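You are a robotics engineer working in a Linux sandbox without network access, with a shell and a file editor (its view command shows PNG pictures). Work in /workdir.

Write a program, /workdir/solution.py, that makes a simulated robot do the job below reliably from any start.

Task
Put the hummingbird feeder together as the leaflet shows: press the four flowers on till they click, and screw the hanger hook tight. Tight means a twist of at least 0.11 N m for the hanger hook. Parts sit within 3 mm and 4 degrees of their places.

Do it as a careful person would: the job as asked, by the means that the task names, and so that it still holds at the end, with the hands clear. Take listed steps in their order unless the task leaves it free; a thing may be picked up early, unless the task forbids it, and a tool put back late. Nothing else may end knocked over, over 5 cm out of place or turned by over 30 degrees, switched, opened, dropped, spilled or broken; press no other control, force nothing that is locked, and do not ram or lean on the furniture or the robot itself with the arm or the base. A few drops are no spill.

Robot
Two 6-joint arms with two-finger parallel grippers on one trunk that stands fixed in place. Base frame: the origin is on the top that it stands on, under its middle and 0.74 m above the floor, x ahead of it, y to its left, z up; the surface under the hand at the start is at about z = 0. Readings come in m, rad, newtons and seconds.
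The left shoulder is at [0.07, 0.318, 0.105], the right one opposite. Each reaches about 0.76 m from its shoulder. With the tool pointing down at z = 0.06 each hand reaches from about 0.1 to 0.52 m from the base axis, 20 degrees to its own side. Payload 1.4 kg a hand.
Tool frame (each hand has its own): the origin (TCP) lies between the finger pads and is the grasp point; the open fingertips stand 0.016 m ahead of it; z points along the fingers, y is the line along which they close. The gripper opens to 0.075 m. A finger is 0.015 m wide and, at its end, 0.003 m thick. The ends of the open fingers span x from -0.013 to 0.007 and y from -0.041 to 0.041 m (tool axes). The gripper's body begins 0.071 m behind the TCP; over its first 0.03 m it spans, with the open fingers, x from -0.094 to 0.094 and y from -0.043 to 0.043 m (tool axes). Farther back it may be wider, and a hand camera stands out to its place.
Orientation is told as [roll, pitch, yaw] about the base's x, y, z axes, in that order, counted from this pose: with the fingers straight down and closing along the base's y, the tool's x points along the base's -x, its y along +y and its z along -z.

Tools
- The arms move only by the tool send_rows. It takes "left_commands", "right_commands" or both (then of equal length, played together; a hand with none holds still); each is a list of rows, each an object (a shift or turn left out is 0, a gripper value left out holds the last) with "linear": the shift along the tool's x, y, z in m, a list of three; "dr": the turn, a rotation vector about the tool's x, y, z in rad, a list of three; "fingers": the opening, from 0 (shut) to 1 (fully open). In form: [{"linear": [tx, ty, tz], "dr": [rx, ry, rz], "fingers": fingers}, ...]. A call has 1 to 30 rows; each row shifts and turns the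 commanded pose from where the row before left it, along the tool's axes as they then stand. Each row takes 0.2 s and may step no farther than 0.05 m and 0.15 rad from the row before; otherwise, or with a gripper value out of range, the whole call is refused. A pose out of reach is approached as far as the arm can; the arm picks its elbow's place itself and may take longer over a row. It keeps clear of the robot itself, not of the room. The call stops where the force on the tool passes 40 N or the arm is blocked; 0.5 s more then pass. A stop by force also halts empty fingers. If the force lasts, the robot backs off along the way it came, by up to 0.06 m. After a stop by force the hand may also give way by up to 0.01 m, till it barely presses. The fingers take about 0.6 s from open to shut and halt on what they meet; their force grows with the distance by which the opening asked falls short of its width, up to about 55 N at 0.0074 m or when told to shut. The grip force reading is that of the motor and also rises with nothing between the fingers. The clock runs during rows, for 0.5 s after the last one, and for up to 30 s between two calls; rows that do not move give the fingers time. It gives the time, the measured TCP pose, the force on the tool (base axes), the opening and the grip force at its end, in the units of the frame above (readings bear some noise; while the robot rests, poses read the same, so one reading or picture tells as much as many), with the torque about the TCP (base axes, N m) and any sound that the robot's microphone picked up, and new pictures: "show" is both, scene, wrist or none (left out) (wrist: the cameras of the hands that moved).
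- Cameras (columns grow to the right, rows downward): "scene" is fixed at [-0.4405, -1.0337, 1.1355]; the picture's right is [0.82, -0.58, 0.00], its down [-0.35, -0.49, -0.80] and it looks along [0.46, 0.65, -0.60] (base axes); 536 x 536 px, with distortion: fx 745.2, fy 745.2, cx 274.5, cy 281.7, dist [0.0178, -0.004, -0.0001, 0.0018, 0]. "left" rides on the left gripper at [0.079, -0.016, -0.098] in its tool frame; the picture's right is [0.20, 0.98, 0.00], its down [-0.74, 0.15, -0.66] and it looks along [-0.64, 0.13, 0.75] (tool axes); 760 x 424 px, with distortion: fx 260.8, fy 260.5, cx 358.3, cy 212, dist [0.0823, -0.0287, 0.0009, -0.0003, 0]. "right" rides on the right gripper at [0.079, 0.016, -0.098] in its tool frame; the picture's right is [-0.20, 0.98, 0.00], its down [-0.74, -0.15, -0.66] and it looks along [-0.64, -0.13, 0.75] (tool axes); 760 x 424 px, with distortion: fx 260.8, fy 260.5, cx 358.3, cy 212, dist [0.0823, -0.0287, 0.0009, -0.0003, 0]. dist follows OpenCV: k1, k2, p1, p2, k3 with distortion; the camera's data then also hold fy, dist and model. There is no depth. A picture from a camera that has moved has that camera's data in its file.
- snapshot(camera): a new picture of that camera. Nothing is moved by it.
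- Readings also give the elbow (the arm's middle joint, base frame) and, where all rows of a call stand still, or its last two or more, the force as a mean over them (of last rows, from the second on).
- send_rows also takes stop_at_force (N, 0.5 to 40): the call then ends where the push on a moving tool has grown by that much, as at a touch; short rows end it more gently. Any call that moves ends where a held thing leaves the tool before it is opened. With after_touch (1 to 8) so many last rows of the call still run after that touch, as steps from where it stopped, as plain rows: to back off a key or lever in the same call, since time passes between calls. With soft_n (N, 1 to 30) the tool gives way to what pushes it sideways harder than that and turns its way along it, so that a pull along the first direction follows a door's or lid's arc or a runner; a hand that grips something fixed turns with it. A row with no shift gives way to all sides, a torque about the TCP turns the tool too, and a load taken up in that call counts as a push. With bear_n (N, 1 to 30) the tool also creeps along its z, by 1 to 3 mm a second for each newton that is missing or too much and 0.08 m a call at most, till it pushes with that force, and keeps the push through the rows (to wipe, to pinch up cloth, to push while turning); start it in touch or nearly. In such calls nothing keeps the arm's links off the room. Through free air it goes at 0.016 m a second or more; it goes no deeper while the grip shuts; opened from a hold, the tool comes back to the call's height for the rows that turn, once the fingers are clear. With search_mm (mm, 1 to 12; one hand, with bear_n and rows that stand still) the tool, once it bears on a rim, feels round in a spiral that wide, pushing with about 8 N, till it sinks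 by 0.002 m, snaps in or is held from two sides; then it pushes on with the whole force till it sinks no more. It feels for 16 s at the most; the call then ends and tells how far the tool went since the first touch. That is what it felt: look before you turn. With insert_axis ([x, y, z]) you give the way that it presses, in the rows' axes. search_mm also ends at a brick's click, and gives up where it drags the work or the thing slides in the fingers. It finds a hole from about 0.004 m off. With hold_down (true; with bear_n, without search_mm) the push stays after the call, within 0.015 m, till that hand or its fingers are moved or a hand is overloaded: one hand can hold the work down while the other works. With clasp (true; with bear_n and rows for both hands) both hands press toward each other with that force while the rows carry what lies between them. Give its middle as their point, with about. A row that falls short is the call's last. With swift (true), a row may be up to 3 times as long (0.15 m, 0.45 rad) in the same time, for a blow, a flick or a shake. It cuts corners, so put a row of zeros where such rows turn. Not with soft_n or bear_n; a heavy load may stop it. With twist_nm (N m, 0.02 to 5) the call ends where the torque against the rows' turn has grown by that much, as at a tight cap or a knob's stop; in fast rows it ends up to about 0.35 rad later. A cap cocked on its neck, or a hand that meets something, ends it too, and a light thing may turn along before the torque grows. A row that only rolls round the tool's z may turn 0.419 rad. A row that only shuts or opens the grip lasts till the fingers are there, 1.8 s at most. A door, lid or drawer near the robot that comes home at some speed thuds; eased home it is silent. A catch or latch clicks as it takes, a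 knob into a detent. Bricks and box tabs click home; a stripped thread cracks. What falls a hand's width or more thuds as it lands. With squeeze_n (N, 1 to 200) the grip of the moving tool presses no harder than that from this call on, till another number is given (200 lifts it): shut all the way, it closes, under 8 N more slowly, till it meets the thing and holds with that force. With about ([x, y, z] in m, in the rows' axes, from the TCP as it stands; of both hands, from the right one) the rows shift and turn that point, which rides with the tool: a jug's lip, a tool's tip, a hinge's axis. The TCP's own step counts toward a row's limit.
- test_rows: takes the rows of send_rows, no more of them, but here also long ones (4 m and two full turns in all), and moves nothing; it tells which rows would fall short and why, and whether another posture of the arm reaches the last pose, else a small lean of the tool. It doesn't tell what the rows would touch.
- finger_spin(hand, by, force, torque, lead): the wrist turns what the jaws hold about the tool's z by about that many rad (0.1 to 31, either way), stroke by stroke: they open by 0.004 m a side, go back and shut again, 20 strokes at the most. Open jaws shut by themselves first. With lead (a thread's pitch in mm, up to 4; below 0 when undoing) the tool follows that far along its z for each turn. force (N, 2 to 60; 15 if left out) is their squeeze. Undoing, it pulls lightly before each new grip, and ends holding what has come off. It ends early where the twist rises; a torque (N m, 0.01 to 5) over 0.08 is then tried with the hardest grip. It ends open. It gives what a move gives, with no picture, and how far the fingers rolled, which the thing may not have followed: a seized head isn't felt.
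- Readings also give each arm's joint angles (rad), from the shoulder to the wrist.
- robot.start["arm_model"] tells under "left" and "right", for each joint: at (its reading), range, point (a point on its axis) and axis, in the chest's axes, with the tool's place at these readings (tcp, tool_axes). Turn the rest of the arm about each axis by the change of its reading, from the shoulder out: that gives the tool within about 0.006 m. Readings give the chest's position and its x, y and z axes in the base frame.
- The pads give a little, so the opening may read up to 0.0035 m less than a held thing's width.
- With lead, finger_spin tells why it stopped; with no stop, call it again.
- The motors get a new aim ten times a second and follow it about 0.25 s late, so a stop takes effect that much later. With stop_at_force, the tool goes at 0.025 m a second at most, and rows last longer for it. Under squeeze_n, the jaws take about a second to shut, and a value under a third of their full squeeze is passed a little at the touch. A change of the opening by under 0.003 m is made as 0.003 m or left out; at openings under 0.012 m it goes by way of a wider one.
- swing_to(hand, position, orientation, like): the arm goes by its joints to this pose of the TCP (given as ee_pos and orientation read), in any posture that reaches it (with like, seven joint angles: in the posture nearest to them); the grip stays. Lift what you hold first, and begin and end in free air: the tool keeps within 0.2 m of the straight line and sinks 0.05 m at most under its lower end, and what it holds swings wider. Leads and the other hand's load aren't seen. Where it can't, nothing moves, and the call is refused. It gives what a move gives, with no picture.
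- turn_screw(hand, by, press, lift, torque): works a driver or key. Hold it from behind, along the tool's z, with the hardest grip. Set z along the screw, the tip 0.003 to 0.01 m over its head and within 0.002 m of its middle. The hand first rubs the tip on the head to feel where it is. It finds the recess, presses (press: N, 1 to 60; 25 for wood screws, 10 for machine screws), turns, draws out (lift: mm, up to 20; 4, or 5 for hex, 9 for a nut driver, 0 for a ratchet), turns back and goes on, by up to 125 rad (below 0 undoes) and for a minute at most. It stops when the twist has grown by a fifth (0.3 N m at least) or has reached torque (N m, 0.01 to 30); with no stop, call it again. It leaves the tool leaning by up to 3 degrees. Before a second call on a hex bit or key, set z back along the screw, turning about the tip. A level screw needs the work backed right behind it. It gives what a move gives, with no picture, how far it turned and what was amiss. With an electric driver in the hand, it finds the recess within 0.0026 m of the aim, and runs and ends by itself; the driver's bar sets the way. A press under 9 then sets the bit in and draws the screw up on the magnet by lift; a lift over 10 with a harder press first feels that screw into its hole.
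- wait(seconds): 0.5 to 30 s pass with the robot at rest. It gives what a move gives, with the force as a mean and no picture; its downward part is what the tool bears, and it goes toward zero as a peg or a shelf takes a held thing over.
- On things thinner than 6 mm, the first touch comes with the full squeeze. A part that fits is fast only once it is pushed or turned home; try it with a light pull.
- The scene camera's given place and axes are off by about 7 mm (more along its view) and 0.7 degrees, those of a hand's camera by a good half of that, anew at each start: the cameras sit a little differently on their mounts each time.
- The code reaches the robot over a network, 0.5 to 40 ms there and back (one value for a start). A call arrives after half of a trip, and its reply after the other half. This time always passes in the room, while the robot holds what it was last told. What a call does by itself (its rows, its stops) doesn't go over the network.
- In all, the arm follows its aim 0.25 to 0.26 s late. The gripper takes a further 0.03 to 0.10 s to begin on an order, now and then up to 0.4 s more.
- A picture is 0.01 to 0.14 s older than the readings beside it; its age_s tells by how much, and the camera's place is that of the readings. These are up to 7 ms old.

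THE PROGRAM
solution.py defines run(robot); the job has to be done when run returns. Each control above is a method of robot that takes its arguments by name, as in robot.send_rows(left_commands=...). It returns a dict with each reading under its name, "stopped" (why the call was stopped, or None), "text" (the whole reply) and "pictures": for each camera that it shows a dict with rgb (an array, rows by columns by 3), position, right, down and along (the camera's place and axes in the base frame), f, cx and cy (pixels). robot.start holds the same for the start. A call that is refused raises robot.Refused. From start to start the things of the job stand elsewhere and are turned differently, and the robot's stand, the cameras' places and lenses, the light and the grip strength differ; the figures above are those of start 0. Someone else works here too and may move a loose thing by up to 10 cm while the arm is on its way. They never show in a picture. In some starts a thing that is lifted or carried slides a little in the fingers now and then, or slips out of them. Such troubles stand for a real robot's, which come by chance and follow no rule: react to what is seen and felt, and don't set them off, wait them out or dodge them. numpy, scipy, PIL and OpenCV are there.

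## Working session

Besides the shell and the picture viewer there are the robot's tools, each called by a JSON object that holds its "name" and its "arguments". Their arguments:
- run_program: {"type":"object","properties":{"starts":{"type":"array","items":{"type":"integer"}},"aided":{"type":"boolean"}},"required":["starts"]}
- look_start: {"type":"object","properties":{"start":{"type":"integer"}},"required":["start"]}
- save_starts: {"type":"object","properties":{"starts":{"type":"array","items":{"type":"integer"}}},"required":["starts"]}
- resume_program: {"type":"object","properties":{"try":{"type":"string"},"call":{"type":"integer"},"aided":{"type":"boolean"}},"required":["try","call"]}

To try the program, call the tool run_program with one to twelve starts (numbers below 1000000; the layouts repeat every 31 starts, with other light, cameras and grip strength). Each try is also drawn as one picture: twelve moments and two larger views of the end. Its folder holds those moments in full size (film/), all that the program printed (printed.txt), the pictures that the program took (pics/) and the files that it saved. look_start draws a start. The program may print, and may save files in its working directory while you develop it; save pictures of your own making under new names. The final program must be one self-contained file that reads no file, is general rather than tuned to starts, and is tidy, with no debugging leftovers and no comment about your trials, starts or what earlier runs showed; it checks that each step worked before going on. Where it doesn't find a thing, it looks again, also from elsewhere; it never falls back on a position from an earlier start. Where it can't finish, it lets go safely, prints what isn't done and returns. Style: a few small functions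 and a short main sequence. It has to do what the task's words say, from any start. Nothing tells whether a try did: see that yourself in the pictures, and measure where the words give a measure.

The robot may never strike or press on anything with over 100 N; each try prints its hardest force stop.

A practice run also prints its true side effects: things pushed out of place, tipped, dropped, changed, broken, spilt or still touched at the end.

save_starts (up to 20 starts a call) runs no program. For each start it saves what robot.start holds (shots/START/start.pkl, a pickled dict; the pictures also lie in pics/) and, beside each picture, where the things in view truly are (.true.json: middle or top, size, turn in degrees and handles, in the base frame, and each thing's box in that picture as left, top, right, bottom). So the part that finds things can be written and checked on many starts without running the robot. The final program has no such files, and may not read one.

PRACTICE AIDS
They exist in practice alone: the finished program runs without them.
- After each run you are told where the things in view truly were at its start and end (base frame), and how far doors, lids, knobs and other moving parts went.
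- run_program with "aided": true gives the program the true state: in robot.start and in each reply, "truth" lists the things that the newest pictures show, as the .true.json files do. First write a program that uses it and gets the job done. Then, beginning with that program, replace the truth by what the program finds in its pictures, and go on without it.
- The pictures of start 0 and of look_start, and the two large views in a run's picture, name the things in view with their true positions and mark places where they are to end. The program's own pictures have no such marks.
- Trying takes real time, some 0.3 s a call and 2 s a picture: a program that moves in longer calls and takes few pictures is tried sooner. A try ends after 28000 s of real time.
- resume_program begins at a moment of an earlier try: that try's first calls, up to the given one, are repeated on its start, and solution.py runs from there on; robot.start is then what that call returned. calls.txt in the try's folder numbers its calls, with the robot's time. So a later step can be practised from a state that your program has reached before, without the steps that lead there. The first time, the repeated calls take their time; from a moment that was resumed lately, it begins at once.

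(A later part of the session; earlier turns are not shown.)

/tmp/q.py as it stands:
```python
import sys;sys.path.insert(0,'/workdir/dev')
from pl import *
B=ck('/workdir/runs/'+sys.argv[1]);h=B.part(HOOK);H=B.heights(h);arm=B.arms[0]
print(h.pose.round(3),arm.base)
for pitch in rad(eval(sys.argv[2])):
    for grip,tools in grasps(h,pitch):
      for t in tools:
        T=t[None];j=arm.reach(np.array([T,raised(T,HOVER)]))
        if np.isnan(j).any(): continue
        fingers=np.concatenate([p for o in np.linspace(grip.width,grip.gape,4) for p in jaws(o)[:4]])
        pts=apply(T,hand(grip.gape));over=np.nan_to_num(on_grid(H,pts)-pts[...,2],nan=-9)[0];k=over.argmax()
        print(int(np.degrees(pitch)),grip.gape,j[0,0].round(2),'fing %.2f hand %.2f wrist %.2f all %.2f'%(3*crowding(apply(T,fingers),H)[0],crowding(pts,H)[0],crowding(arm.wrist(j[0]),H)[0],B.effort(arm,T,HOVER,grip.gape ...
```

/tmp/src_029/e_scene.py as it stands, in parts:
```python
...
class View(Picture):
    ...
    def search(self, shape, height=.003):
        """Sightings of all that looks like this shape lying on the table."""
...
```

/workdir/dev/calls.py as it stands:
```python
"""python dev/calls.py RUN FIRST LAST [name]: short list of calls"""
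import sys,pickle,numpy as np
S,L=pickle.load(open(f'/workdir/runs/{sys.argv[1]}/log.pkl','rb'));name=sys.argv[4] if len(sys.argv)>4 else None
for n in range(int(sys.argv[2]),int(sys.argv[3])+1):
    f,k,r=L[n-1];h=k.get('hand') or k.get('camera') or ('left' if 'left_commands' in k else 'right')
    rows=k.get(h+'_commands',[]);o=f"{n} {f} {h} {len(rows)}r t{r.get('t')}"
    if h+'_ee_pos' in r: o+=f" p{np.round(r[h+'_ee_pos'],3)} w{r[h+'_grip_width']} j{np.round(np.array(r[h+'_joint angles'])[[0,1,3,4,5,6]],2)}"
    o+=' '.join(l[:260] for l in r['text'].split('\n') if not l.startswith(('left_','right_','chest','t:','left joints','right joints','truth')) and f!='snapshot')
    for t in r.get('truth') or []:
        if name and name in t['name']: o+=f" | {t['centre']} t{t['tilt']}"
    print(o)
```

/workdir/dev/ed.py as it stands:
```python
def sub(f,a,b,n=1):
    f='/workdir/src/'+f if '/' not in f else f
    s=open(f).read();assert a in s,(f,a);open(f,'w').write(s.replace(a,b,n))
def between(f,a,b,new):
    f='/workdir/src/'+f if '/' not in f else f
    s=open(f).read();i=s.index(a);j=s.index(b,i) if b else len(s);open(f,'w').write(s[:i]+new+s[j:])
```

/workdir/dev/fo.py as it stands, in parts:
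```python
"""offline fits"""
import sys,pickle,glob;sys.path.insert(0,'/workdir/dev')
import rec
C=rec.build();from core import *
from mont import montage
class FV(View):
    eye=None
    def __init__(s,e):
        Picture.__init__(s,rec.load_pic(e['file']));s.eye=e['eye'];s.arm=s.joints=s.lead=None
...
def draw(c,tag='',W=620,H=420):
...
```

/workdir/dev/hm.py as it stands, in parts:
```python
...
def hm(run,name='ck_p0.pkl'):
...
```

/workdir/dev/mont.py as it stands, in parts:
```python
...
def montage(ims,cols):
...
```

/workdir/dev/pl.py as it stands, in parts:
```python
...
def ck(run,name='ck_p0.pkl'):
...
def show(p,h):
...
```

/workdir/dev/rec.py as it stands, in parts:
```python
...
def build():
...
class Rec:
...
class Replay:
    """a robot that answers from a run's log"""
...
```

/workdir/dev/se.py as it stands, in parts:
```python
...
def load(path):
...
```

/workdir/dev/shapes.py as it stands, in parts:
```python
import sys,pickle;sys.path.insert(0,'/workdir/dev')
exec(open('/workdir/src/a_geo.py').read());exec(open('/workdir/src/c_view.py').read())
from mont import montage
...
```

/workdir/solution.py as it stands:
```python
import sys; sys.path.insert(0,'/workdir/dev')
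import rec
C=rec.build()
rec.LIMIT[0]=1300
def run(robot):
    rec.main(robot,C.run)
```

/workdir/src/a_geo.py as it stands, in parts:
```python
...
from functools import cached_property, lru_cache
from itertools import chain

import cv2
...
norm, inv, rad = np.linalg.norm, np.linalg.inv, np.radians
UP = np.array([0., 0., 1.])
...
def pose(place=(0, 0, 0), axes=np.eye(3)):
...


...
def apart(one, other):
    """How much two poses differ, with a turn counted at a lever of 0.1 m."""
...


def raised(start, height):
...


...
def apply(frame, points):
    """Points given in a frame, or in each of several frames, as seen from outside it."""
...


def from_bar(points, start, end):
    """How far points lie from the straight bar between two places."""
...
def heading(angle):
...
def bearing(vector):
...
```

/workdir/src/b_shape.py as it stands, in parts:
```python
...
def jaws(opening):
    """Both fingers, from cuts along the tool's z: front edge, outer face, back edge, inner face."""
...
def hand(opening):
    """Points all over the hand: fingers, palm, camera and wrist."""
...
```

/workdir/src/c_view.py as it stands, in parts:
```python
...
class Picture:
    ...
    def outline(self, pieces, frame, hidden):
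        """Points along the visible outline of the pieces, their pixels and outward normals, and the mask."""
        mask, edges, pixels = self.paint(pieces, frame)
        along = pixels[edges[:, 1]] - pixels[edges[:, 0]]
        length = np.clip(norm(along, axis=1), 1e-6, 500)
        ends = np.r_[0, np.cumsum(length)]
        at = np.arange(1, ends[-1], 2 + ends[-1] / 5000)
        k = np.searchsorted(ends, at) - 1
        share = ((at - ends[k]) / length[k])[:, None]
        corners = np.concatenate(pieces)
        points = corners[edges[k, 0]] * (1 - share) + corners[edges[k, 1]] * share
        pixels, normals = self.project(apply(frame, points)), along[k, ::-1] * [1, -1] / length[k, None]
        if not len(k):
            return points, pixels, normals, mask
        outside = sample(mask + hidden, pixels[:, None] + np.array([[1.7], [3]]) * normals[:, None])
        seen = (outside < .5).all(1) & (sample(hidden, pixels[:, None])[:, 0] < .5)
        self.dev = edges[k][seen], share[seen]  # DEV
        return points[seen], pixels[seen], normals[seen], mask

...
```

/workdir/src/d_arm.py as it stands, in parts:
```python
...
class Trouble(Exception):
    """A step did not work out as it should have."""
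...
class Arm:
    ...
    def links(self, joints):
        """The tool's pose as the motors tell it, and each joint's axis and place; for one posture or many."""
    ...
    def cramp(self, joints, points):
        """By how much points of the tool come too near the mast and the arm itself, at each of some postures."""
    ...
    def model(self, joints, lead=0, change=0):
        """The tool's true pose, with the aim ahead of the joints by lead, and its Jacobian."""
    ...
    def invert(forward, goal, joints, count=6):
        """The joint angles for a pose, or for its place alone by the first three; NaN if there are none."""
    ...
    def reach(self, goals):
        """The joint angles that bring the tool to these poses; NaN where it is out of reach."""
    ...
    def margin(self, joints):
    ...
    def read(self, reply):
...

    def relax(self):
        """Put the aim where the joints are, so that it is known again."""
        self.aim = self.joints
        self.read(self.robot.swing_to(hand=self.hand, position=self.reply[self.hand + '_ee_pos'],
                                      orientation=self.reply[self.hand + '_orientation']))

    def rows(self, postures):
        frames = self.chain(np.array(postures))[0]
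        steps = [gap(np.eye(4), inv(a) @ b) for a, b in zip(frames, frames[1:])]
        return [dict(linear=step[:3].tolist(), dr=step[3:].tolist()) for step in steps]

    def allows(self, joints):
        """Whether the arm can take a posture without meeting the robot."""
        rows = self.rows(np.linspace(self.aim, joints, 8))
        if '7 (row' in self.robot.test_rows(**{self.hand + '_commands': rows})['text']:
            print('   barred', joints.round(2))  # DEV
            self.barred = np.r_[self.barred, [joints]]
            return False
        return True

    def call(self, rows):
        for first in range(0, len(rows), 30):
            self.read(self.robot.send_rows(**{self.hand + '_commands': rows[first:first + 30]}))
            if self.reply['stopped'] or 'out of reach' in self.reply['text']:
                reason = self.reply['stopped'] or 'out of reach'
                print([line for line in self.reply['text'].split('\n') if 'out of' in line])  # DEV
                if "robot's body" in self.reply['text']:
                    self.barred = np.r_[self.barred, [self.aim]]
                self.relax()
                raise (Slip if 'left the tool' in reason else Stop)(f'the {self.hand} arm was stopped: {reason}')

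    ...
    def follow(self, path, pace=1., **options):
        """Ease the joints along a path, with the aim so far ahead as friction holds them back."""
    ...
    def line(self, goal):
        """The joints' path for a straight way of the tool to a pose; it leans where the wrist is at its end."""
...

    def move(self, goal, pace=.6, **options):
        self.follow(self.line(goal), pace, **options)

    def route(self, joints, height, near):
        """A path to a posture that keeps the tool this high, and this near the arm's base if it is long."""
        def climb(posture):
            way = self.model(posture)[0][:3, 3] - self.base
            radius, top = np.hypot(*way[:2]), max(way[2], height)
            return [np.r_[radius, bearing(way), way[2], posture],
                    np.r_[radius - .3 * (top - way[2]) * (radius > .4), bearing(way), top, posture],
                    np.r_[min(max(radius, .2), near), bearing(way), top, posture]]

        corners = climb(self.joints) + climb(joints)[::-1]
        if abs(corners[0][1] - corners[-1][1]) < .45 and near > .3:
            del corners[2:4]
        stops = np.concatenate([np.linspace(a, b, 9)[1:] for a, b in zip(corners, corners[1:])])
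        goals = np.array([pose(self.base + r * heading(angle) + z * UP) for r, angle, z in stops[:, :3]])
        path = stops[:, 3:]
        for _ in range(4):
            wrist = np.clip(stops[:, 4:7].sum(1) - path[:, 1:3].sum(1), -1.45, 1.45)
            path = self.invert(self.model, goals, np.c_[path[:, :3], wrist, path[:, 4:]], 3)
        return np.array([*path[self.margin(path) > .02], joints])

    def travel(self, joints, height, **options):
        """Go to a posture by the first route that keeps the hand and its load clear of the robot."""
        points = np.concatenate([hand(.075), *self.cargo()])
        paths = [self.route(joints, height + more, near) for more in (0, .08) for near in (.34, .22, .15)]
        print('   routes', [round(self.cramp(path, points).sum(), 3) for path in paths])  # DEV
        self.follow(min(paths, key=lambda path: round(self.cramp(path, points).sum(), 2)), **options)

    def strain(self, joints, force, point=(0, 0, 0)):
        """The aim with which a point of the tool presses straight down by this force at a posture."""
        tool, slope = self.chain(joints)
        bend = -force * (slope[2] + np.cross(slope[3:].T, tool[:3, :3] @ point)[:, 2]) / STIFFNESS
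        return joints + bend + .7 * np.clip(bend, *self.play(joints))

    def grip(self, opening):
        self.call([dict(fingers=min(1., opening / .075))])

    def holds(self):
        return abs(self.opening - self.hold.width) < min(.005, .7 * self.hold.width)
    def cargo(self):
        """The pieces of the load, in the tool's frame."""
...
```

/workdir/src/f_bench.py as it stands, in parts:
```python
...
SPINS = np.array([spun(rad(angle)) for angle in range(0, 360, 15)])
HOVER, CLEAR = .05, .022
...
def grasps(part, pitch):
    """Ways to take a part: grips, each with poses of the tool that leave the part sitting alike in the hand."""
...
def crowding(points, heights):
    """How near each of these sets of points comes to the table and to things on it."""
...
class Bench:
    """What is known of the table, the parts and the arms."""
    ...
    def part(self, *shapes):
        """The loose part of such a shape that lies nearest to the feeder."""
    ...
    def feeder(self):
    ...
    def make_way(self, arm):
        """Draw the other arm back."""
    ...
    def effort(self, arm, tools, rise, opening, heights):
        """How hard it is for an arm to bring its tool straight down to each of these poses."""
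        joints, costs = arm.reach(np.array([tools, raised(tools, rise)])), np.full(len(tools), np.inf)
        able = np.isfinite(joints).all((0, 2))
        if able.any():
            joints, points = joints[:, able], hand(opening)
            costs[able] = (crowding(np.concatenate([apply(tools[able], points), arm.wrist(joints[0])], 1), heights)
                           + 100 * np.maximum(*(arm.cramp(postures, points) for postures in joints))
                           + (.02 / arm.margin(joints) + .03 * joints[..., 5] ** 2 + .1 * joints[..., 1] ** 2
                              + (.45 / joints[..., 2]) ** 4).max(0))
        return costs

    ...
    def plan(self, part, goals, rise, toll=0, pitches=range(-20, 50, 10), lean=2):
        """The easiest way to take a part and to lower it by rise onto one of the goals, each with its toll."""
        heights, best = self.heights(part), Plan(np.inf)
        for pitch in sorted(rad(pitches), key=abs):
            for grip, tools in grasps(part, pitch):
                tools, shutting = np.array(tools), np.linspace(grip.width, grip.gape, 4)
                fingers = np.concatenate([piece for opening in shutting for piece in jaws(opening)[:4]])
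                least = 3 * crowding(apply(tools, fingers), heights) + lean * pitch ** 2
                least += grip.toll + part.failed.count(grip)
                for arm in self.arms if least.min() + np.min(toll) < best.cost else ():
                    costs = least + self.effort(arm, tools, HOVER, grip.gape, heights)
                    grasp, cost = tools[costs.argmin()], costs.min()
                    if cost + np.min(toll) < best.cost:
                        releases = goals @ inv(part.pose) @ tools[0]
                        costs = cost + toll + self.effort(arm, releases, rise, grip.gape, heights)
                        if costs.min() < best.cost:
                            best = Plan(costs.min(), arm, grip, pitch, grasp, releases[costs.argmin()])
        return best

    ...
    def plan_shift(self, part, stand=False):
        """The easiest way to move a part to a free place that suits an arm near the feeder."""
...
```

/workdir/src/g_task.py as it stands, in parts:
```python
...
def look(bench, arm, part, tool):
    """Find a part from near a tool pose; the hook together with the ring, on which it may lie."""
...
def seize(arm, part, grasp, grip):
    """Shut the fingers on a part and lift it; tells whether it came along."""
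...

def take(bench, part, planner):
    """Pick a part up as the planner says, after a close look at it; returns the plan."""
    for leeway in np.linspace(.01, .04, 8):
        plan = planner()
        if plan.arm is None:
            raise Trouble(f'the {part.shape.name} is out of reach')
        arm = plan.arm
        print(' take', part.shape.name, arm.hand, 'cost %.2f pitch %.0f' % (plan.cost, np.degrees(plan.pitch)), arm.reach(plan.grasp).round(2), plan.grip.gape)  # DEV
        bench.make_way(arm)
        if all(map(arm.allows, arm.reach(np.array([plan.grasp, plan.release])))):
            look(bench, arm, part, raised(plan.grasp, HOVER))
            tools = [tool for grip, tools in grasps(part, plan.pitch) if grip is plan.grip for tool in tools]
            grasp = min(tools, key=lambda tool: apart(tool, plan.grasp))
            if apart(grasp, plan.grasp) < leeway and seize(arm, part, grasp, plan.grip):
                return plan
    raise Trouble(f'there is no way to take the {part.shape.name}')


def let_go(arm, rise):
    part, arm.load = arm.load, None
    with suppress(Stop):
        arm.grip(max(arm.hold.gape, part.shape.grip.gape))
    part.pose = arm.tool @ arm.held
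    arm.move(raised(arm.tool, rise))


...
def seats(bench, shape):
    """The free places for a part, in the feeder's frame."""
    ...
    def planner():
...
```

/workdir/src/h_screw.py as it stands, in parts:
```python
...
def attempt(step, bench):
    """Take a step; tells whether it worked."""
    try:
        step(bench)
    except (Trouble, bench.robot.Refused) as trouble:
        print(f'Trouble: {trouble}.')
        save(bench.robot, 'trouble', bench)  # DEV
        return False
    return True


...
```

```bash
cd /workdir && grep -l test_rows dev/*.py; for r in runs/0[12]*; do if [ -f $r/calls.txt ]; then n=$(grep -c test_rows $r/calls.txt); [ $n -gt 60 ] && echo $r $n; fi; done; ls -lt dev | head -20; python dev/calls.py 030_start33 325 328 | cut -c1-420; python dev/calls.py 030_start40 276 280 | cut -c1-420
```

```text
runs/013_start1 121
runs/025_start17 207
runs/027_start4 400
runs/028_start4 1700
total 5636
-rw-r--r-- 1 agent agent  433643 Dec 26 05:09 a.png
-rw-r--r-- 1 agent agent     968 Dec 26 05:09 hm.py
-rw-r--r-- 1 agent agent    1287 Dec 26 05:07 pl.py
-rw-r--r-- 1 agent agent  645809 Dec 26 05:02 b.png
-rw-r--r-- 1 agent agent     993 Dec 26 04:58 pk.py
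-rw-r--r-- 1 agent agent    2051 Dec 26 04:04 se.py
-rw-r--r-- 1 agent agent    1051 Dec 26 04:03 fo.py
-rw-r--r-- 1 agent agent    1283 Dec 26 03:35 sv.py
-rw-r--r-- 1 agent agent     875 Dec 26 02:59 calls.py
-rwxr-xr-x 1 agent agent     248 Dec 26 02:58 tr.sh
drwxr-xr-x 2 agent agent    4096 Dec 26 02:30 __pycache__
-rw-r--r-- 1 agent agent     131 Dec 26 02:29 driver_full.py
-rw-r--r-- 1 agent agent    6550 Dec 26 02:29 rec.py
-rw-r--r-- 1 agent agent    1177 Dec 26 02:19 cm.py
-rw-r--r-- 1 agent agent    1125 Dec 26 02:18 v1.py
-rw-r--r-- 1 agent agent    1070 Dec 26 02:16 pecks.py
-rw-r--r-- 1 agent agent     394 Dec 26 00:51 p5.py
-rw-r--r-- 1 agent agent    1372 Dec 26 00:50 p4.py
-rw-r--r-- 1 agent agent    1539 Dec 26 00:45 at.py
325 snapshot left 0r tNone
326 send_rows left 6r t477.6 p[0.146 0.229 0.066] w0.0501 j[ 0.12 -0.23  2.39  1.28  1.34  0.57]left hand out of reach, approached as far as the arm can: row 5 (row 5: the arm would meet the robot's body; short by 0.003 m and 0.0 rad)
327 swing_to left 0r t478.4 p[0.146 0.229 0.066] w0.0501 j[ 0.12 -0.23  2.39  1.28  1.34  0.57]
328 send_rows left 1r t479.3 p[0.146 0.229 0.066] w0.075 j[ 0.12 -0.23  2.39  1.28  1.34  0.57]
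276 test_rows right 7r tNoneevery row is in reach
277 send_rows right 30r t387.5 p[-0.011  0.102  0.194] w0.0284 j[ 1.7   0.36  1.13  1.44  1.22 -1.7 ]right hand out of reach, approached as far as the arm can: row 12 (row 12: the arm would meet the robot's body; short by 0.014 m and 0.035 rad)
278 swing_to right 0r t388.2 p[-0.012  0.102  0.194] w0.0284 j[ 1.71  0.36  1.13  1.45  1.22 -1.7 ]
279 send_rows right 30r t390.1 p[-0.009  0.098  0.239] w0.0284 j[ 1.7   0.27  1.09  1.45  1.23 -1.7 ]right hand out of reach, approached as far as the arm can: row 6 (row 6: the arm would meet the robot's body; short by 0.019 m and 0.035 rad)
280 send_rows right 9r t391.0 p[-0.009  0.098  0.24 ] w0.0284 j[ 1.7   0.27  1.09  1.45  1.23 -1.7 ]right hand out of reach, approached as far as the arm can: row 1 (row 1: the arm would meet the robot's body; short by 0.013 m and 0.052 rad)
```

View /workdir/runs/030_start40/film.png

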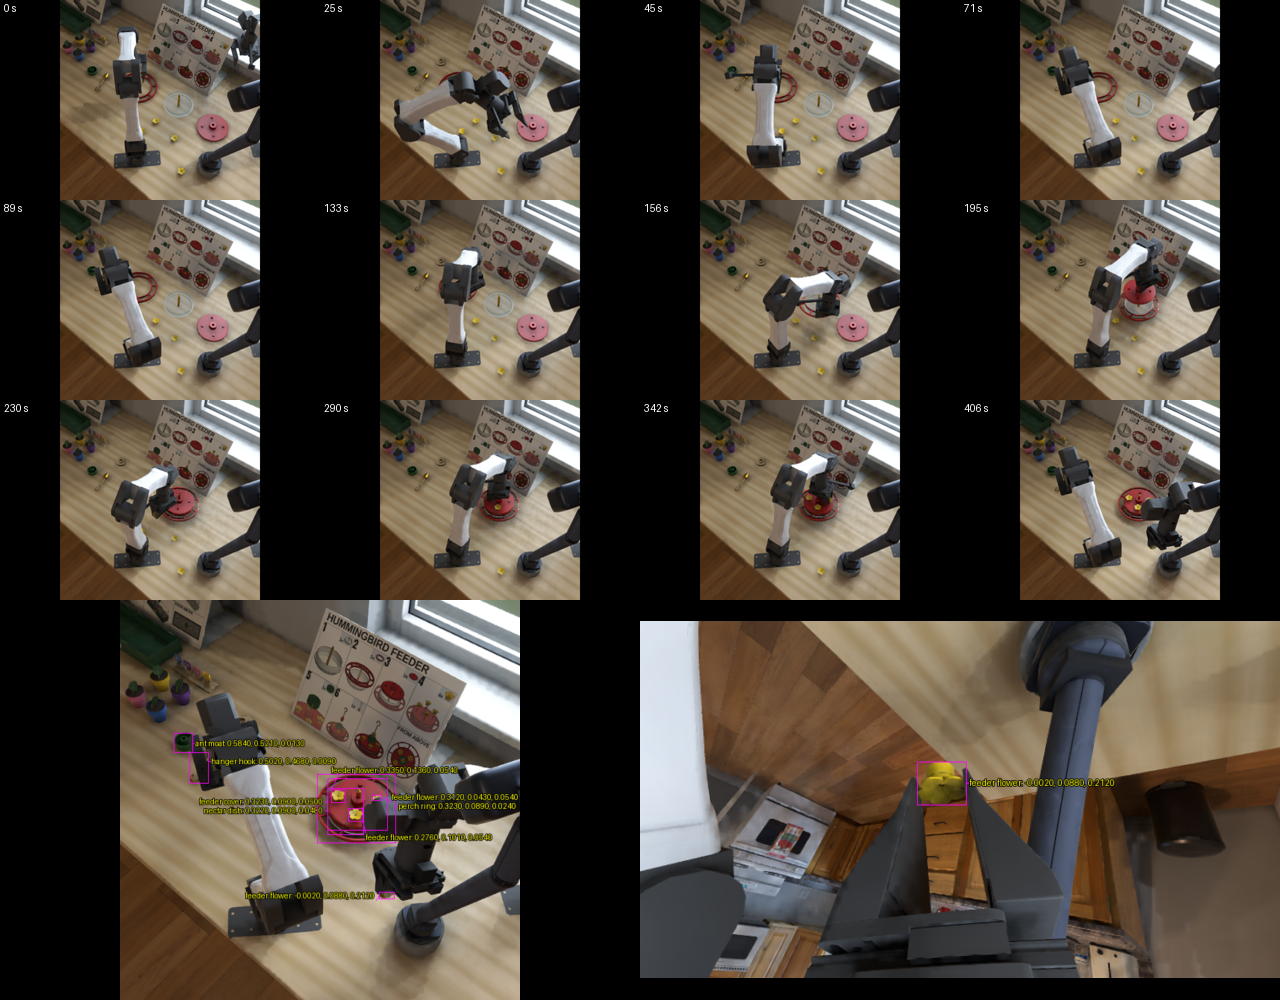

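```bash
cd /workdir && ls runs/028_start4 runs/027_start4 | head -30; cat runs/028_start4/solution.py; cat dev/cm.py
```

```text
runs/027_start4:
calls.txt
core.txt
film
film.png
log.pkl
log.txt
pics
printed.txt
probe.pkl
solution.py

runs/028_start4:
calls.txt
core.txt
film
film.png
log.pkl
log.txt
pics
printed.txt
probe.pkl
solution.py
import sys; sys.path.insert(0,'/workdir/dev')
import rec,pickle
C=rec.build();from core import *
rec.LIMIT[0]=2500
def job(R):
    B=Bench(R);rng=np.random.default_rng(1);out=[]
    for arm in B.arms:
        arm.relax();arm.follow([np.r_[arm.joints[0], REST[1:]]]);arm.follow([REST])
    for a in B.arms:
      a.follow([np.r_[.7,-.1,1.9,1.2,1.57,0]])
      for op,cnt in ((.075,800),(.03,500)) if a.side>0 else ((.075,400),):
        a.grip(op)
        for n in range(cnt):
          mast=n%2==0;c=np.zeros(3) if mast else a.base
          while 1:
            ang=a.side*(rng.uniform(-.9,1.7) if mast else rng.uniform(-1.9,.9));z=rng.choice([.02,.02,rng.uniform(.02,.25)]);r0=.2 if mast else .22
            p=c+r0*heading(ang)
            if mast and norm(p-a.base)<.17: continue
            T=pinch(p,bearing(p-a.base)+rng.uniform(-2,2),rad(rng.uniform(-40,45)),z-.016);way=-heading(ang+rng.normal()*.15)
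            J=a.invert(a.chain,np.array([pose(.008*k*way)@T for k in range(24)]),a.reach(T)+np.zeros((24,6)))
            good=a.margin(J)>.02;m=np.r_[good,False].argmin()
            if m>12: break
          J=J[:m]
          try: t=R.test_rows(**{a.hand+'_commands':a.rows([a.aim,*J])})['text']
          except R.Refused as e: t='REF '+str(e)
          out.append((a.hand,op,J,t))
      a.follow([REST])
    pickle.dump(out,open('probe.pkl','wb'))
def run(robot):
    rec.main(robot,job)
"""clutter maps of checkpoints with the true leaflet"""
from fo import *
from lay import things
import os
def show(B,s,extra=None):
    H=B.heights();im=cv2.applyColorMap(np.uint8(np.clip(H/.28,0,1)**.6*255),cv2.COLORMAP_JET);im[B.table&(H==0)]=(90,40,0)
    P=lambda p:tuple(int(x) for x in np.round((np.array(p)[:2]-GRID[0,0,:2])[::-1]/CELL))
    for t in things(s%31):
        if 'leaflet' in t['name']:
            a=rad(t['yaw']);u=heading(a)*t['size'][0]/2;c=np.array(t['centre']);cv2.line(im,P(c-u),P(c+u),(255,255,255),1);print(s,t['size'],t['tilt'],t['foot_top_z'],t['centre'])
        elif not any(k in t['name'] for k in('feeder','dish','ring','moat','hanger')): cv2.circle(im,P(t['centre']),int(t['size'][0]/2/CELL),(255,255,255),1)
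    if extra is not None:
        for p in extra: cv2.circle(im,P(p),0,(255,0,255),-1)
    return np.ascontiguousarray(im[::-1,::-1][10:240,20:380])
if __name__=='__main__':
    os.chdir('/workdir');ims=[]
    for run in sys.argv[1:]:
        R=rec.Rec(rec.Replay(run));B,=rec.restore(R,run+'/ck_p0.pkl');s=int(run.split('start')[1]);ims.append(cv2.resize(show(B,s),None,fx=1.3,fy=1.3))
    cv2.imwrite('/tmp/m.png',montage(ims,3))
```

```bash
cd /workdir && cat > dev/oc.py <<'E'
"""oracle data on self-collision"""
import sys,re,pickle;sys.path.insert(0,'/workdir/dev')
import rec
C=rec.build();from core import *
R=rec.Rec(rec.Replay('/workdir/runs/028_start4'));B=Bench(R);A={a.hand:a for a in B.arms}
P=pickle.load(open('/workdir/runs/028_start4/probe.pkl','rb'))
def data():
    out=[]
    for k,(h,op,J,t) in enumerate(P):
        if t.startswith('REF'): continue
        m=re.search(r'rows? (\d+)',t) if 'every row' not in t else None
        first=int(m[1])-1 if m else None
        out.append((h,op,J,first,t,k))
    return out
if __name__=='__main__':
    import collections
    D=data();print(len(D),collections.Counter((d[3] is None,d[3]==0,"robot's body" in d[4]) for d in D))
    for d in D[:400:40]: print(d[4][:250])
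    for mast in (1,0):
      X=[]
      for h,op,J,first,t,k in D:
        if first and first>0 and "robot's body" in t and (k%2==0)==mast:
            a=A[h];pts=hand(op);tools,_,places=a.links(J[first-1:first+1])
            bars=[*MAST,(a.base+(0,-.08,.03),a.base+(0,.08,.03),.058),(places[:,1:2],places[:,2:3],.054)]
            d=np.array([(from_bar(apply(tools,pts),p,q).min(1)-r).mean() for p,q,r in bars]);X.append(d)
      X=np.array(X)*1e3;print('mast' if mast else 'base',len(X),np.percentile(X.min(1),[1,5,25,50,75,90,95,99]).round(),np.bincount(X.argmin(1)))
      for j in range(4):
          if (X.argmin(1)==j).any(): print('  ',j,np.percentile(X[X.argmin(1)==j,j],[1,5,25,50,75,90,95,99]).round())
E
python dev/oc.py
```

```text
1700 Counter({(False, False, True): 1427, (False, True, True): 178, (True, False, False): 85, (False, True, False): 10})
every row is in reach
left hand would fall short: row 21, 22, 23, 24 (row 21: the arm would meet the robot's body; short by 0.003 m and 0.0 rad; no clear posture reaches the last pose from here)
left hand would fall short: row 15, 16, 17, 18, 19, 20, 21, 22, 23, 24 (row 15: the arm would meet the robot's body; short by 0.011 m and 0.0 rad; no clear posture reaches the last pose from here)
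left hand would fall short: row 15, 16, 17, 18, 19, 20, 21, 22, 23, 24 (row 15: the arm would meet the robot's body; short by 0.007 m and 0.0 rad; no clear posture reaches the last pose from here)
left hand would fall short: row 8, 9, 10, 11, 12, 13, 14, 15, 16, 17, 18, 19, 20, 21, 22, 23, 24 (row 8: the arm would meet the robot's body; short by 0.008 m and 0.0 rad; no clear posture reaches the last pose from here)
left hand would fall short: row 12, 13, 14, 15, 16, 17, 18, 19, 20, 21, 22, 23, 24 (row 12: the arm would meet the robot's body; short by 0.009 m and 0.0 rad; no clear posture reaches the last pose from here)
left hand would fall short: row 11, 12, 13, 14, 15, 16, 17, 18, 19, 20, 21, 22, 23, 24 (row 11: the arm would meet the robot's body; short by 0.003 m and 0.0 rad; no clear posture reaches the last pose from here)
left hand would fall short: row 1, 15, 16, 17, 18, 19, 20, 21, 22, 23, 24 (row 1: the arm would meet the robot's body; short by 0.003 m and 0.0 rad; no clear posture reaches the last pose from here)
left hand would fall short: row 18, 19, 20, 21, 22, 23, 24 (row 18: the arm would meet the robot's body; short by 0.003 m and 0.0 rad; no clear posture reaches the last pose from here)
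left hand would fall short: row 17, 18, 19, 20, 21, 22, 23, 24 (row 17: the arm would meet the robot's body; short by 0.003 m and 0.0 rad; no clear posture reaches the last pose from here)
mast 775 [-36. -26. -23. -19. -14. -10.  -9.  -2.] [123 640  12]
   0 [-44. -37. -24. -19. -12.  -9.  -6.  -2.]
   1 [-27. -26. -23. -19. -14. -11.  -9.  -3.]
   2 [-38. -31. -24. -21. -15. -15. -15. -14.]
base 652 [-50. -45. -31. -22. -16. -12.  -9.  -4.] [  0   3 170 479]
   1 [-23. -22. -16.  -9.  -6.  -4.  -4.  -4.]
   2 [-51. -40. -27. -18. -13.  -9.  -7.  -3.]
   3 [-50. -45. -34. -23. -17. -13. -11.  -6.]
```

```bash
cd /workdir && cat > /tmp/fitb.py <<'E'
import sys;sys.path.insert(0,'/workdir/dev')
from oc import *
from scipy.optimize import least_squares
D=[d for d in data() if d[3] and "robot's body" in d[4]]
T=[];PL=[];BS=[];OP=[];SD=[]
for h,op,J,first,t,k in D:
    a=A[h];j=(J[first-1]+J[first])/2;tool,_,places=a.links(j);T.append(tool);PL.append(places);BS.append(a.base);OP.append(op);SD.append(a.side)
T,PL,BS,OP,SD=map(np.array,(T,PL,BS,OP,SD));Ti=inv(T)
print(PL[0].round(3),T[0].round(3))
def seg(a,b,n=25):
    s=np.linspace(0,1,n)[None,:,None];p=np.broadcast_to(a,(len(T),3))[:,None]*(1-s)+np.broadcast_to(b,(len(T),3))[:,None]*s
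    return np.einsum('nij,nkj->nki',Ti[:,:3,:3],p)+Ti[:,None,:3,3]
def dbox(p,lo,hi):
    q=np.maximum(lo-p,p-hi);return (norm(np.maximum(q,0),axis=-1)+np.minimum(q.max(-1),0)).min(1)
FJ={op:np.concatenate([np.linspace(piece[:3],piece[3:],4).reshape(-1,3) for piece in jaws(op)]) for op in (.075,.03)}
FP=np.array([FJ[o] for o in OP]);FW=apply(T,np.zeros((1,3)))*0+np.einsum('nij,nkj->nki',T[:,:3,:3],FP)+T[:,None,:3,3]
def clear(x):
    x=x/1e3;bars=[(np.zeros(3),np.array([0,0,x[0]]),x[1]),(np.array([x[2],0,0]),np.array([x[3],0,.6]),x[4]),(BS+(x[5],-x[6],x[7]),BS+(x[5],x[6],x[7]),x[8]),(BS+(0,0,x[9]),BS+(0,0,x[10]),x[11]),(PL[:,1],PL[:,2],x[12])]
    out=[]
    for a,b,r in bars:
        p=seg(a,b,60);p=p*np.c_[np.ones(len(T)),SD,np.ones(len(T))][:,None];row=[]
        for bx in x[13:].reshape(-1,6): row.append(dbox(p,bx[:3],bx[3:])-r)
        row.append(from_bar(FW,np.broadcast_to(a,(len(T),3))[:,None],np.broadcast_to(b,(len(T),3))[:,None]).min(1)-r)
        out.append(row)
    return np.array(out).transpose(2,0,1)*1e3
x0=np.array([25,50,50,-180,15,0,80,30,40,40,100,45,40, -94,-75,-95,7,75,-71, 50,-38,-115,105,10,-85, -85,-40,-180,0,40,-130.])
f=lambda x:np.r_[clear(x).reshape(len(T),-1).min(1),(x-x0)*.08]
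r=least_squares(f,x0,loss='soft_l1',f_scale=3,diff_step=None,x_scale=5,max_nfev=40)
c=clear(r.x);print(r.x[:13].round(),r.x[13:].reshape(-1,6).round());m=c.reshape(len(T),-1);print(np.percentile(m.min(1),[1,5,25,50,75,95,99]).round(1));print(np.bincount(m.argmin(1),minlength=m.shape[1]).reshape(c.shape[1:]))
for k in range(5):
    s=m.argmin(1)//c.shape[2]==k
    if s.any(): print(k,np.percentile(m.min(1)[s],[1,5,25,50,75,95,99]).round(1))
E
time python /tmp/fitb.py
```

```text
[[0.06  0.3   0.064]
 [0.077 0.31  0.105]
 [0.125 0.339 0.363]
 [0.279 0.433 0.186]
 [0.267 0.426 0.104]
 [0.223 0.397 0.1  ]] [[-0.646 -0.578 -0.499  0.129]
 [-0.457  0.816 -0.353  0.331]
 [ 0.611  0.    -0.792  0.023]
 [ 0.     0.     0.     1.   ]]
[  37.   47.   78. -134.    4.    4.   77.   45.   36.   36.  100.   40.   43.] [[ -98.  -67.  -60.   -8.   65.  -64.]
 [  -9.  -35. -118.   97.    0. -121.]
 [-107.  -21. -180.   -0.  -28. -137.]]
[-16.3  -7.   -2.   -0.1   2.2   7.1  16.1]
[[ 77  18   3 125]
 [230 126   9 184]
 [ 50  27   0 156]
 [  0   0   0   6]
 [ 61 204   0 151]]
0 [-17.9  -8.2  -3.2   0.1   2.9   8.9  20.7]
1 [-3.7 -2.9 -1.4 -0.2  1.3  6.2 20.3]
2 [-22.9 -10.7  -2.8   0.1   2.6   6.2  10.3]
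3 [-1.1 -1.  -0.7 -0.1  0.2  1.5  1.8]
4 [-15.6  -8.5  -3.1   0.1   3.1   6.9   9.7]
real	4m37.498s
user	4m12.322s
sys	0m21.653s
```

```bash
cd /workdir && python dev/calls.py 030_start54 416 432 block | cut -c1-200; python dev/mont.py dev/a.png 2 1 $(ls runs/030_start54/pics/*left.png | awk -F/ '{split($4,a,"_"); print a[1], $0}' | sort -n | tail -30 | head -0 | cut -d' ' -f2) runs/030_start54/film/$(ls runs/030_start54/film | head -1); ls runs/030_start54/pics | tail -70 | tr '\n' ' '; grep -n snapshot runs/030_start54/calls.txt | awk -F: '{print NR, $2}' | awk '$2>410 && $2<440' 
```

```text
416 test_rows left 7r tNoneevery row is in reach | [0.513, 0.595, 0.01] t0
417 send_rows left 26r t608.6 p[0.52  0.569 0.056] w0.0749 j[-0.56  0.68  1.26  0.62  1.39 -0.28] | [0.513, 0.595, 0.01] t0
418 wait right 0r t609.6 p[ 0.237 -0.35   0.273] w0.075 j[-0.29 -0.6   1.71  1.33  1.56  0.01] | [0.513, 0.595, 0.01] t0
419 snapshot left 0r tNone | [0.513, 0.595, 0.01] t0
420 send_rows left 9r t612.1 p[0.566 0.585 0.051] w0.055 j[-0.54  0.9   0.91  0.73  1.41 -0.24] | [0.513, 0.595, 0.01] t0
421 send_rows left 5r t613.6 p[0.566 0.582 0.042] w0.055 j[-0.53  0.88  0.96  0.68  1.42 -0.24] | [0.513, 0.595, 0.01] t0
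422 send_rows left 5r t615.1 p[0.565 0.584 0.021] w0.055 j[-0.54  0.91  1.    0.64  1.42 -0.24] | [0.513, 0.595, 0.01] t0
423 send_rows left 4r t616.5 p[0.566 0.586 0.01 ] w0.055 j[-0.54  0.92  1.03  0.59  1.42 -0.25] | [0.513, 0.595, 0.01] t0
424 send_rows left 1r t617.6 p[0.571 0.587 0.012] w0.0028 j[-0.54  0.92  1.03  0.57  1.41 -0.25] | [0.465, 0.633, 0.01] t0
425 send_rows left 5r t619.1 p[0.565 0.584 0.036] w0.0028 j[-0.54  0.89  0.98  0.66  1.42 -0.24] | [0.465, 0.633, 0.01] t0
426 wait right 0r t620.2 p[ 0.237 -0.35   0.273] w0.075 j[-0.29 -0.6   1.71  1.33  1.56  0.01] | [0.465, 0.633, 0.01] t0
427 snapshot left 0r tNone | [0.465, 0.633, 0.01] t0
428 send_rows left 5r t621.8 p[0.564 0.583 0.057] w0.0028 j[-0.54  0.9   0.87  0.78  1.42 -0.24] | [0.465, 0.633, 0.01] t0
429 send_rows left 30r t628.5 p[0.267 0.101 0.136] w0.0028 j[ 0.69 -0.34  2.14  0.74  1.36 -0.3 ]
430 send_rows left 13r t631.7 p[0.186 0.052 0.058] w0.0028 j[ 1.02 -0.32  2.44  0.43  1.35 -0.3 ]
431 wait right 0r t632.7 p[ 0.237 -0.35   0.274] w0.075 j[-0.29 -0.6   1.71  1.33  1.56  0.01]
432 wait right 0r t633.7 p[ 0.237 -0.35   0.274] w0.075 j[-0.29 -0.6   1.71  1.33  1.56  0.01]
383_left.json 383_left.png 393_left.json 393_left.png 398_left.json 398_left.png 402_left.json 402_left.png 414_left.json 414_left.png 421_left.json 421_left.png 431_left.json 431_left.png 437_left.json 437_left.png 443_left.json 443_left.png 453_left.json 453_left.png 460_left.json 460_left.png 468_left.json 468_left.png 474_left.json 474_left.png 486_left.json 486_left.png 495_left.json 495_left.png 501_left.json 501_left.png 512_left.json 512_left.png 521_left.json 521_left.png 528_left.json 528_left.png 533_left.json 533_left.png 538_left.json 538_left.png 543_left.json 543_left.png 547_left.json 547_left.png 551_left.json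 551_left.png 555_left.json 555_left.png 562_left.json 562_left.png 566_left.json 566_left.png 576_left.json 576_left.png 586_left.json 586_left.png 595_left.json 595_left.png 605_left.json 605_left.png 614_left.json 614_left.png 624_left.json 624_left.png 633_left.json 633_left.png 643_left.json 643_left.png 71 413 598.2 s snapshot
72 419 609.6 s snapshot
73 427 620.2 s snapshot
74 433 633.7 s snapshot
```

```bash
cd /workdir && sed -i "s#B=ck('/workdir/runs/'+sys.argv\[1\])#B=ck('/workdir/runs/'+sys.argv[1],*sys.argv[3:])#" /tmp/q.py && python /tmp/q.py 030_start54 "[0,10,20,30,40]" ck_p7.pkl; python - <<'E'
import sys;sys.path.insert(0,'/workdir/dev')
from hm import *
a=hm('030_start54','ck_p7.pkl')[90:260,20:220];a=cv2.resize(a,None,fx=3,fy=3,interpolation=cv2.INTER_NEAREST)
cv2.imwrite('/workdir/dev/a.png',montage([a,cv2.imread('/workdir/runs/030_start54/pics/421_left.png')],2))
E
```

```text
[[ 0.85   0.    -0.527  0.622]
 [-0.524 -0.112 -0.845  0.624]
 [-0.059  0.994 -0.095  0.014]
 [ 0.     0.     0.     1.   ]] [0.0598 0.3001 0.    ]
40 0.024 [-0.43  0.97  0.91  0.73  1.95  0.45] fing 1.99 hand 3.58 wrist 0.00 all 3.89 [0.624 0.485 0.069] 0.034
40 0.024 [-0.41  0.9   1.03  0.68  1.96  0.46] fing 1.37 hand 4.09 wrist 0.00 all 4.28 [0.616 0.472 0.069] 0.04
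40 0.024 [-0.44  1.05  0.76  0.8   1.94  0.43] fing 0.46 hand 3.25 wrist 0.00 all 4.69 [0.566 0.462 0.033] 0.031
40 0.055 [-0.43  0.98  0.89  0.74  1.95  0.45] fing 8.88 hand 3.47 wrist 0.00 all 3.81 [0.625 0.487 0.069] 0.032
40 0.055 [-0.48  0.88  1.08  0.55  1.69  0.09] fing 5.92 hand 2.38 wrist 0.00 all 2.54 [0.556 0.593 0.024] 0.024
40 0.055 [-0.54  0.89  1.06  0.57  1.41 -0.26] fing 1.51 hand 0.98 wrist 0.00 all 1.15 [0.558 0.595 0.034] 0.006
```

View /workdir/dev/a.png

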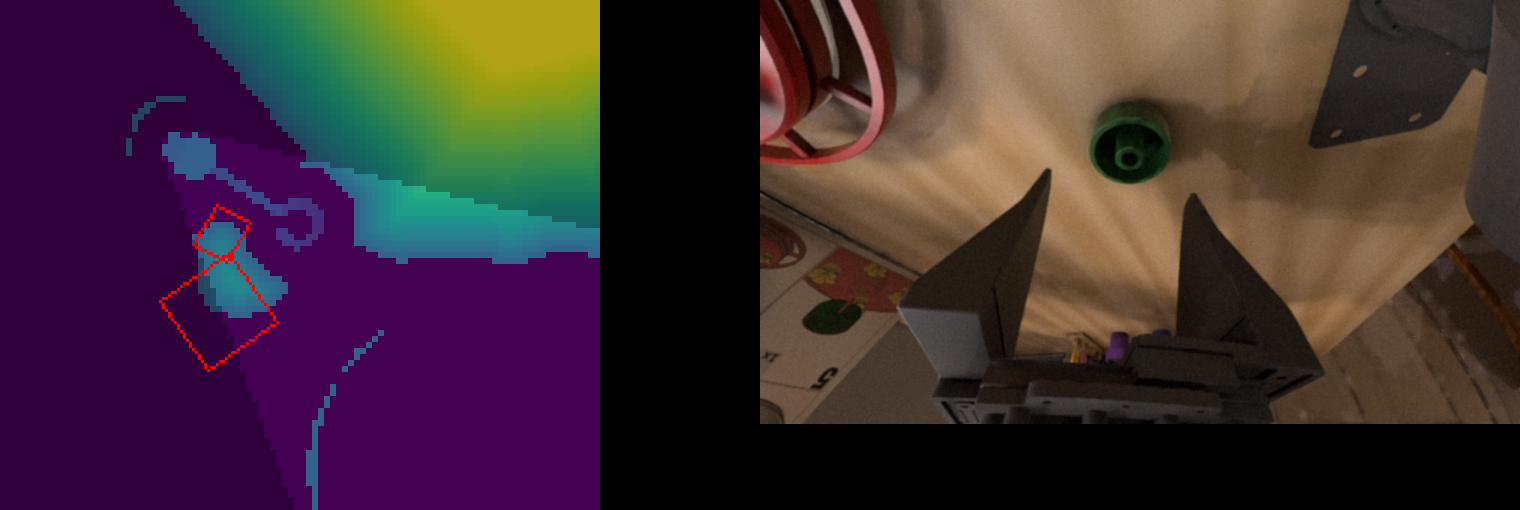

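```bash
cd /workdir && cat > /tmp/e3.py <<'E'
import sys;sys.path.insert(0,'/workdir/dev')
from ed import sub,between
sub('a_geo.py',"import chain\n","import chain, product\n")
sub('c_view.py',"at = np.arange(1, ends[-1], 2 + ends[-1] / 5000)","at = np.arange(1, ends[-1] - .1, 2 + ends[-1] / 5000)")
sub('c_view.py',"length = np.clip(norm(along, axis=1), 1e-6, 500)","length = np.clip(norm(along, axis=1), 1e-6, 500).astype(float)")
between('d_arm.py','    def relax','    def rows','''    def relax(self):
        """Put the aim where the joints are, so that it is known again."""
        self.aim = self.joints
        with suppress(self.robot.Refused):
            self.read(self.robot.swing_to(hand=self.hand, position=self.reply[self.hand + '_ee_pos'],
                                          orientation=self.reply[self.hand + '_orientation']))

''')
between('d_arm.py','    def allows','    def call','''    def test(self, path):
        return self.robot.test_rows(**{self.hand + '_commands': self.rows([self.aim, *path])})['text']

    def allows(self, joints):
        """Whether the arm can take a posture without meeting the robot; if not, it is barred from plans."""
        if '7 (row' in self.test(np.linspace(self.aim, joints, 8)[1:]):
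            print('   barred', joints.round(2))  # DEV
            self.barred = np.r_[self.barred, [joints]]
            return False
        return True

''')
between('d_arm.py','    def move(','    def strain','''    def move(self, goal, pace=.6, **options):
        """Take the tool straight to a pose; a stop just short of it will do."""
        try:
            self.follow(self.line(goal), pace, **options)
        except Stop:
            if apart(self.tool, goal) > .012:
                raise

    def route(self, joints, height, near, dodges):
        """A path to a posture that keeps the tool this high, and this near the arm's base if it is long.

        At either end the tool may dodge the robot, by a step toward the middle of the arm's range.
        """
        def climb(posture, dodge):
            way = self.model(posture)[0][:3, 3] - self.base
            radius, angle, top = np.hypot(*way[:2]), bearing(way), max(way[2], height)
            wider, front = radius + np.clip(.24 - radius, 0, dodge), angle - np.clip(angle, *np.r_[-dodge, dodge] / radius)
            return [np.r_[radius, angle, way[2], posture],
                    np.r_[wider, front, way[2] + dodge / 4, posture],
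                    np.r_[wider - .3 * (top - way[2]) * (radius > .4), front, top, posture],
                    np.r_[min(max(wider, .2), near), front, top, posture]]

        corners = climb(self.joints, dodges[0]) + climb(joints, dodges[1])[::-1]
        if abs(corners[0][1] - corners[-1][1]) < .45 and near > .3:
            del corners[3:5]
        stops = np.concatenate([np.linspace(a, b, 9)[1:] for a, b in zip(corners, corners[1:])])
        goals = np.array([pose(self.base + r * heading(angle) + z * UP) for r, angle, z in stops[:, :3]])
        path = stops[:, 3:]
        for _ in range(4):
            wrist = np.clip(stops[:, 4:7].sum(1) - path[:, 1:3].sum(1), -1.45, 1.45)
            path = self.invert(self.model, goals, np.c_[path[:, :3], wrist, path[:, 4:]], 3)
        return np.array([*path[self.margin(path) > .02], joints])

    def travel(self, joints, height, **options):
        """Go to a posture by the first route that keeps the hand and its load clear of the robot."""
        points, paths = np.concatenate([hand(.075), *self.cargo()]), []
        for *dodges, more, near in product((0, .08), (0, .08), (0, .08), (.34, .22, .15)):
            paths.append(self.route(joints, height + more, near, dodges))
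            if self.cramp(paths[-1], points).max() < .002:
                return self.follow(paths[-1], **options)
        paths.sort(key=lambda path: round(1000 * (self.cramp(path, points) ** 2).sum(), 1))
        clear = (path for path in paths[:10] if 'body' not in self.test(path[1::2]))
        print('   routes', [round(self.cramp(path, points).max(), 3) for path in paths[:10]])  # DEV
        self.follow(next(clear, paths[0]), **options)

''')
sub('f_bench.py',"+ 100 * np.maximum(*(arm.cramp(postures, points) for postures in joints))","+ (np.maximum(*(arm.cramp(postures, points) for postures in joints)) / .009) ** 2")
sub('f_bench.py',"""                fingers = np.concatenate([piece for opening in shutting for piece in jaws(opening)[:4]])
                least = 3 * crowding(apply(tools, fingers), heights) + lean * pitch ** 2
""","""                swept = [piece for opening in shutting for piece in jaws(opening)[:4]]
                if part.shape is HOOK:
                    swept += [apply(inv(tools[0]) @ part.pose, np.outer((.01, .03, .09, .115), UP)) - .003 * tools[0, 2, :3]]
                least = 3 * crowding(apply(tools, np.concatenate(swept)), heights) + lean * pitch ** 2
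""".replace("- .003 * tools[0, 2, :3]","+ .003 * tools[0, 2, :3]"))
between('g_task.py','def take(','def let_go','''def feasible(bench, part, planner):
    """The planner's first plan whose postures the arm can take."""
    for _ in range(20):
        plan = planner()
        if plan.arm is None:
            break
        print(' take', part.shape.name, plan.arm.hand, 'cost %.2f pitch %.0f' % (plan.cost, np.degrees(plan.pitch)), plan.arm.reach(plan.grasp).round(2), plan.grip.gape)  # DEV
        bench.make_way(plan.arm)
        if all(map(plan.arm.allows, plan.arm.reach(np.array([plan.grasp, raised(plan.grasp, HOVER), plan.release])))):
            return plan
    raise Trouble(f'the {part.shape.name} is out of reach')


def take(bench, part, planner):
    """Pick a part up as the planner says, after a close look at it; returns the plan."""
    for leeway in np.linspace(.01, .04, 8):
        plan = feasible(bench, part, planner)
        look(bench, plan.arm, part, raised(plan.grasp, HOVER))
        tools = [tool for grip, tools in grasps(part, plan.pitch) if grip is plan.grip for tool in tools]
        grasp = min(tools, key=lambda tool: apart(tool, plan.grasp))
        if apart(grasp, plan.grasp) < leeway and seize(plan.arm, part, grasp, plan.grip):
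            return plan
    raise Trouble(f'there is no way to take the {part.shape.name}')


''')
sub('h_screw.py',"""    except (Trouble, bench.robot.Refused) as trouble:
""","""    except Exception as trouble:
        isinstance(trouble, (Trouble, bench.robot.Refused)) or __import__('traceback').print_exc(file=__import__('sys').stdout)  # DEV
""")
E
python /tmp/e3.py; cat > /tmp/q2.py <<'E'
import sys;sys.path.insert(0,'/workdir/dev')
from pl import *
for run,name,near in (('030_start40','ck_p5.pkl',(-.014,.12)),('030_start33','ck_p4.pkl',(.145,.227))):
    B=ck('/workdir/runs/'+run,name);part=min(B.parts,key=lambda p:norm(p.pose[:2,3]-near))
    goals=np.concatenate([B.feeder.pose@s@SPINS for s in seats(B,FLOWER)])
    for p in (B.plan(part,goals,TIP+CLEAR-FLOWER.seat[0],lean=4),B.plan_shift(part)):
        a=p.arm;j=a.reach(np.array([p.grasp,raised(p.grasp,HOVER)]));print(run,a.hand,round(p.cost,2),np.degrees(p.pitch),j[0].round(2),a.cramp(j,hand(.05)).round(3))
        a.joints=j[1];t=time.process_time()
        print([round(a.cramp(a.route(a.reach(raised(p.release,.07)),.15+m,n,d),hand(.075)).max(),3) for *d,m,n in product((0,.08),(0,),(0,.08),(.34,.22,.15))],time.process_time()-t)
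B=ck('/workdir/runs/030_start54','ck_p7.pkl');h=B.part(HOOK);print(show(B.plan_shift(h),h))
E
python /tmp/q2.py
```

```text
030_start40 left 1.14 10.0 [ 2.01 -0.25  2.42  0.85  1.47 -0.79] [0. 0.]
[0.008, 0.008, 0.002, 0.001, 0.001, 0.001, 0.025, 0.025, 0.025, 0.025, 0.025, 0.025] 0.13006303000000008
030_start40 right 0.59 0.0 [1.68 0.78 1.13 1.16 1.54 0.88] [0. 0.]
[0.026, 0.026, 0.028, 0.027, 0.027, 0.027, 0.0, 0.022, 0.02, 0.0, 0.014, 0.01] 0.11862805500000007
030_start33 left 1.97 -20.0 [ 0.12 -0.13  2.5   1.08  1.34  0.58] [0.003 0.   ]
[0.002, 0.002, 0.002, 0.002, 0.002, 0.002, 0.0, 0.0, 0.0, 0.0, 0.0, 0.0] 0.16625960599999967
030_start33 left 1.65 -20.0 [ 0.12 -0.13  2.5   1.08  1.34  0.58] [0.003 0.   ]
[0.002, 0.002, 0.002, 0.002, 0.002, 0.002, 0.0, 0.0, 0.0, 0.0, 0.0, 0.0] 0.17400575399999996
l c6.36 p40 g24 s45 z15 skew0 el0.76
```

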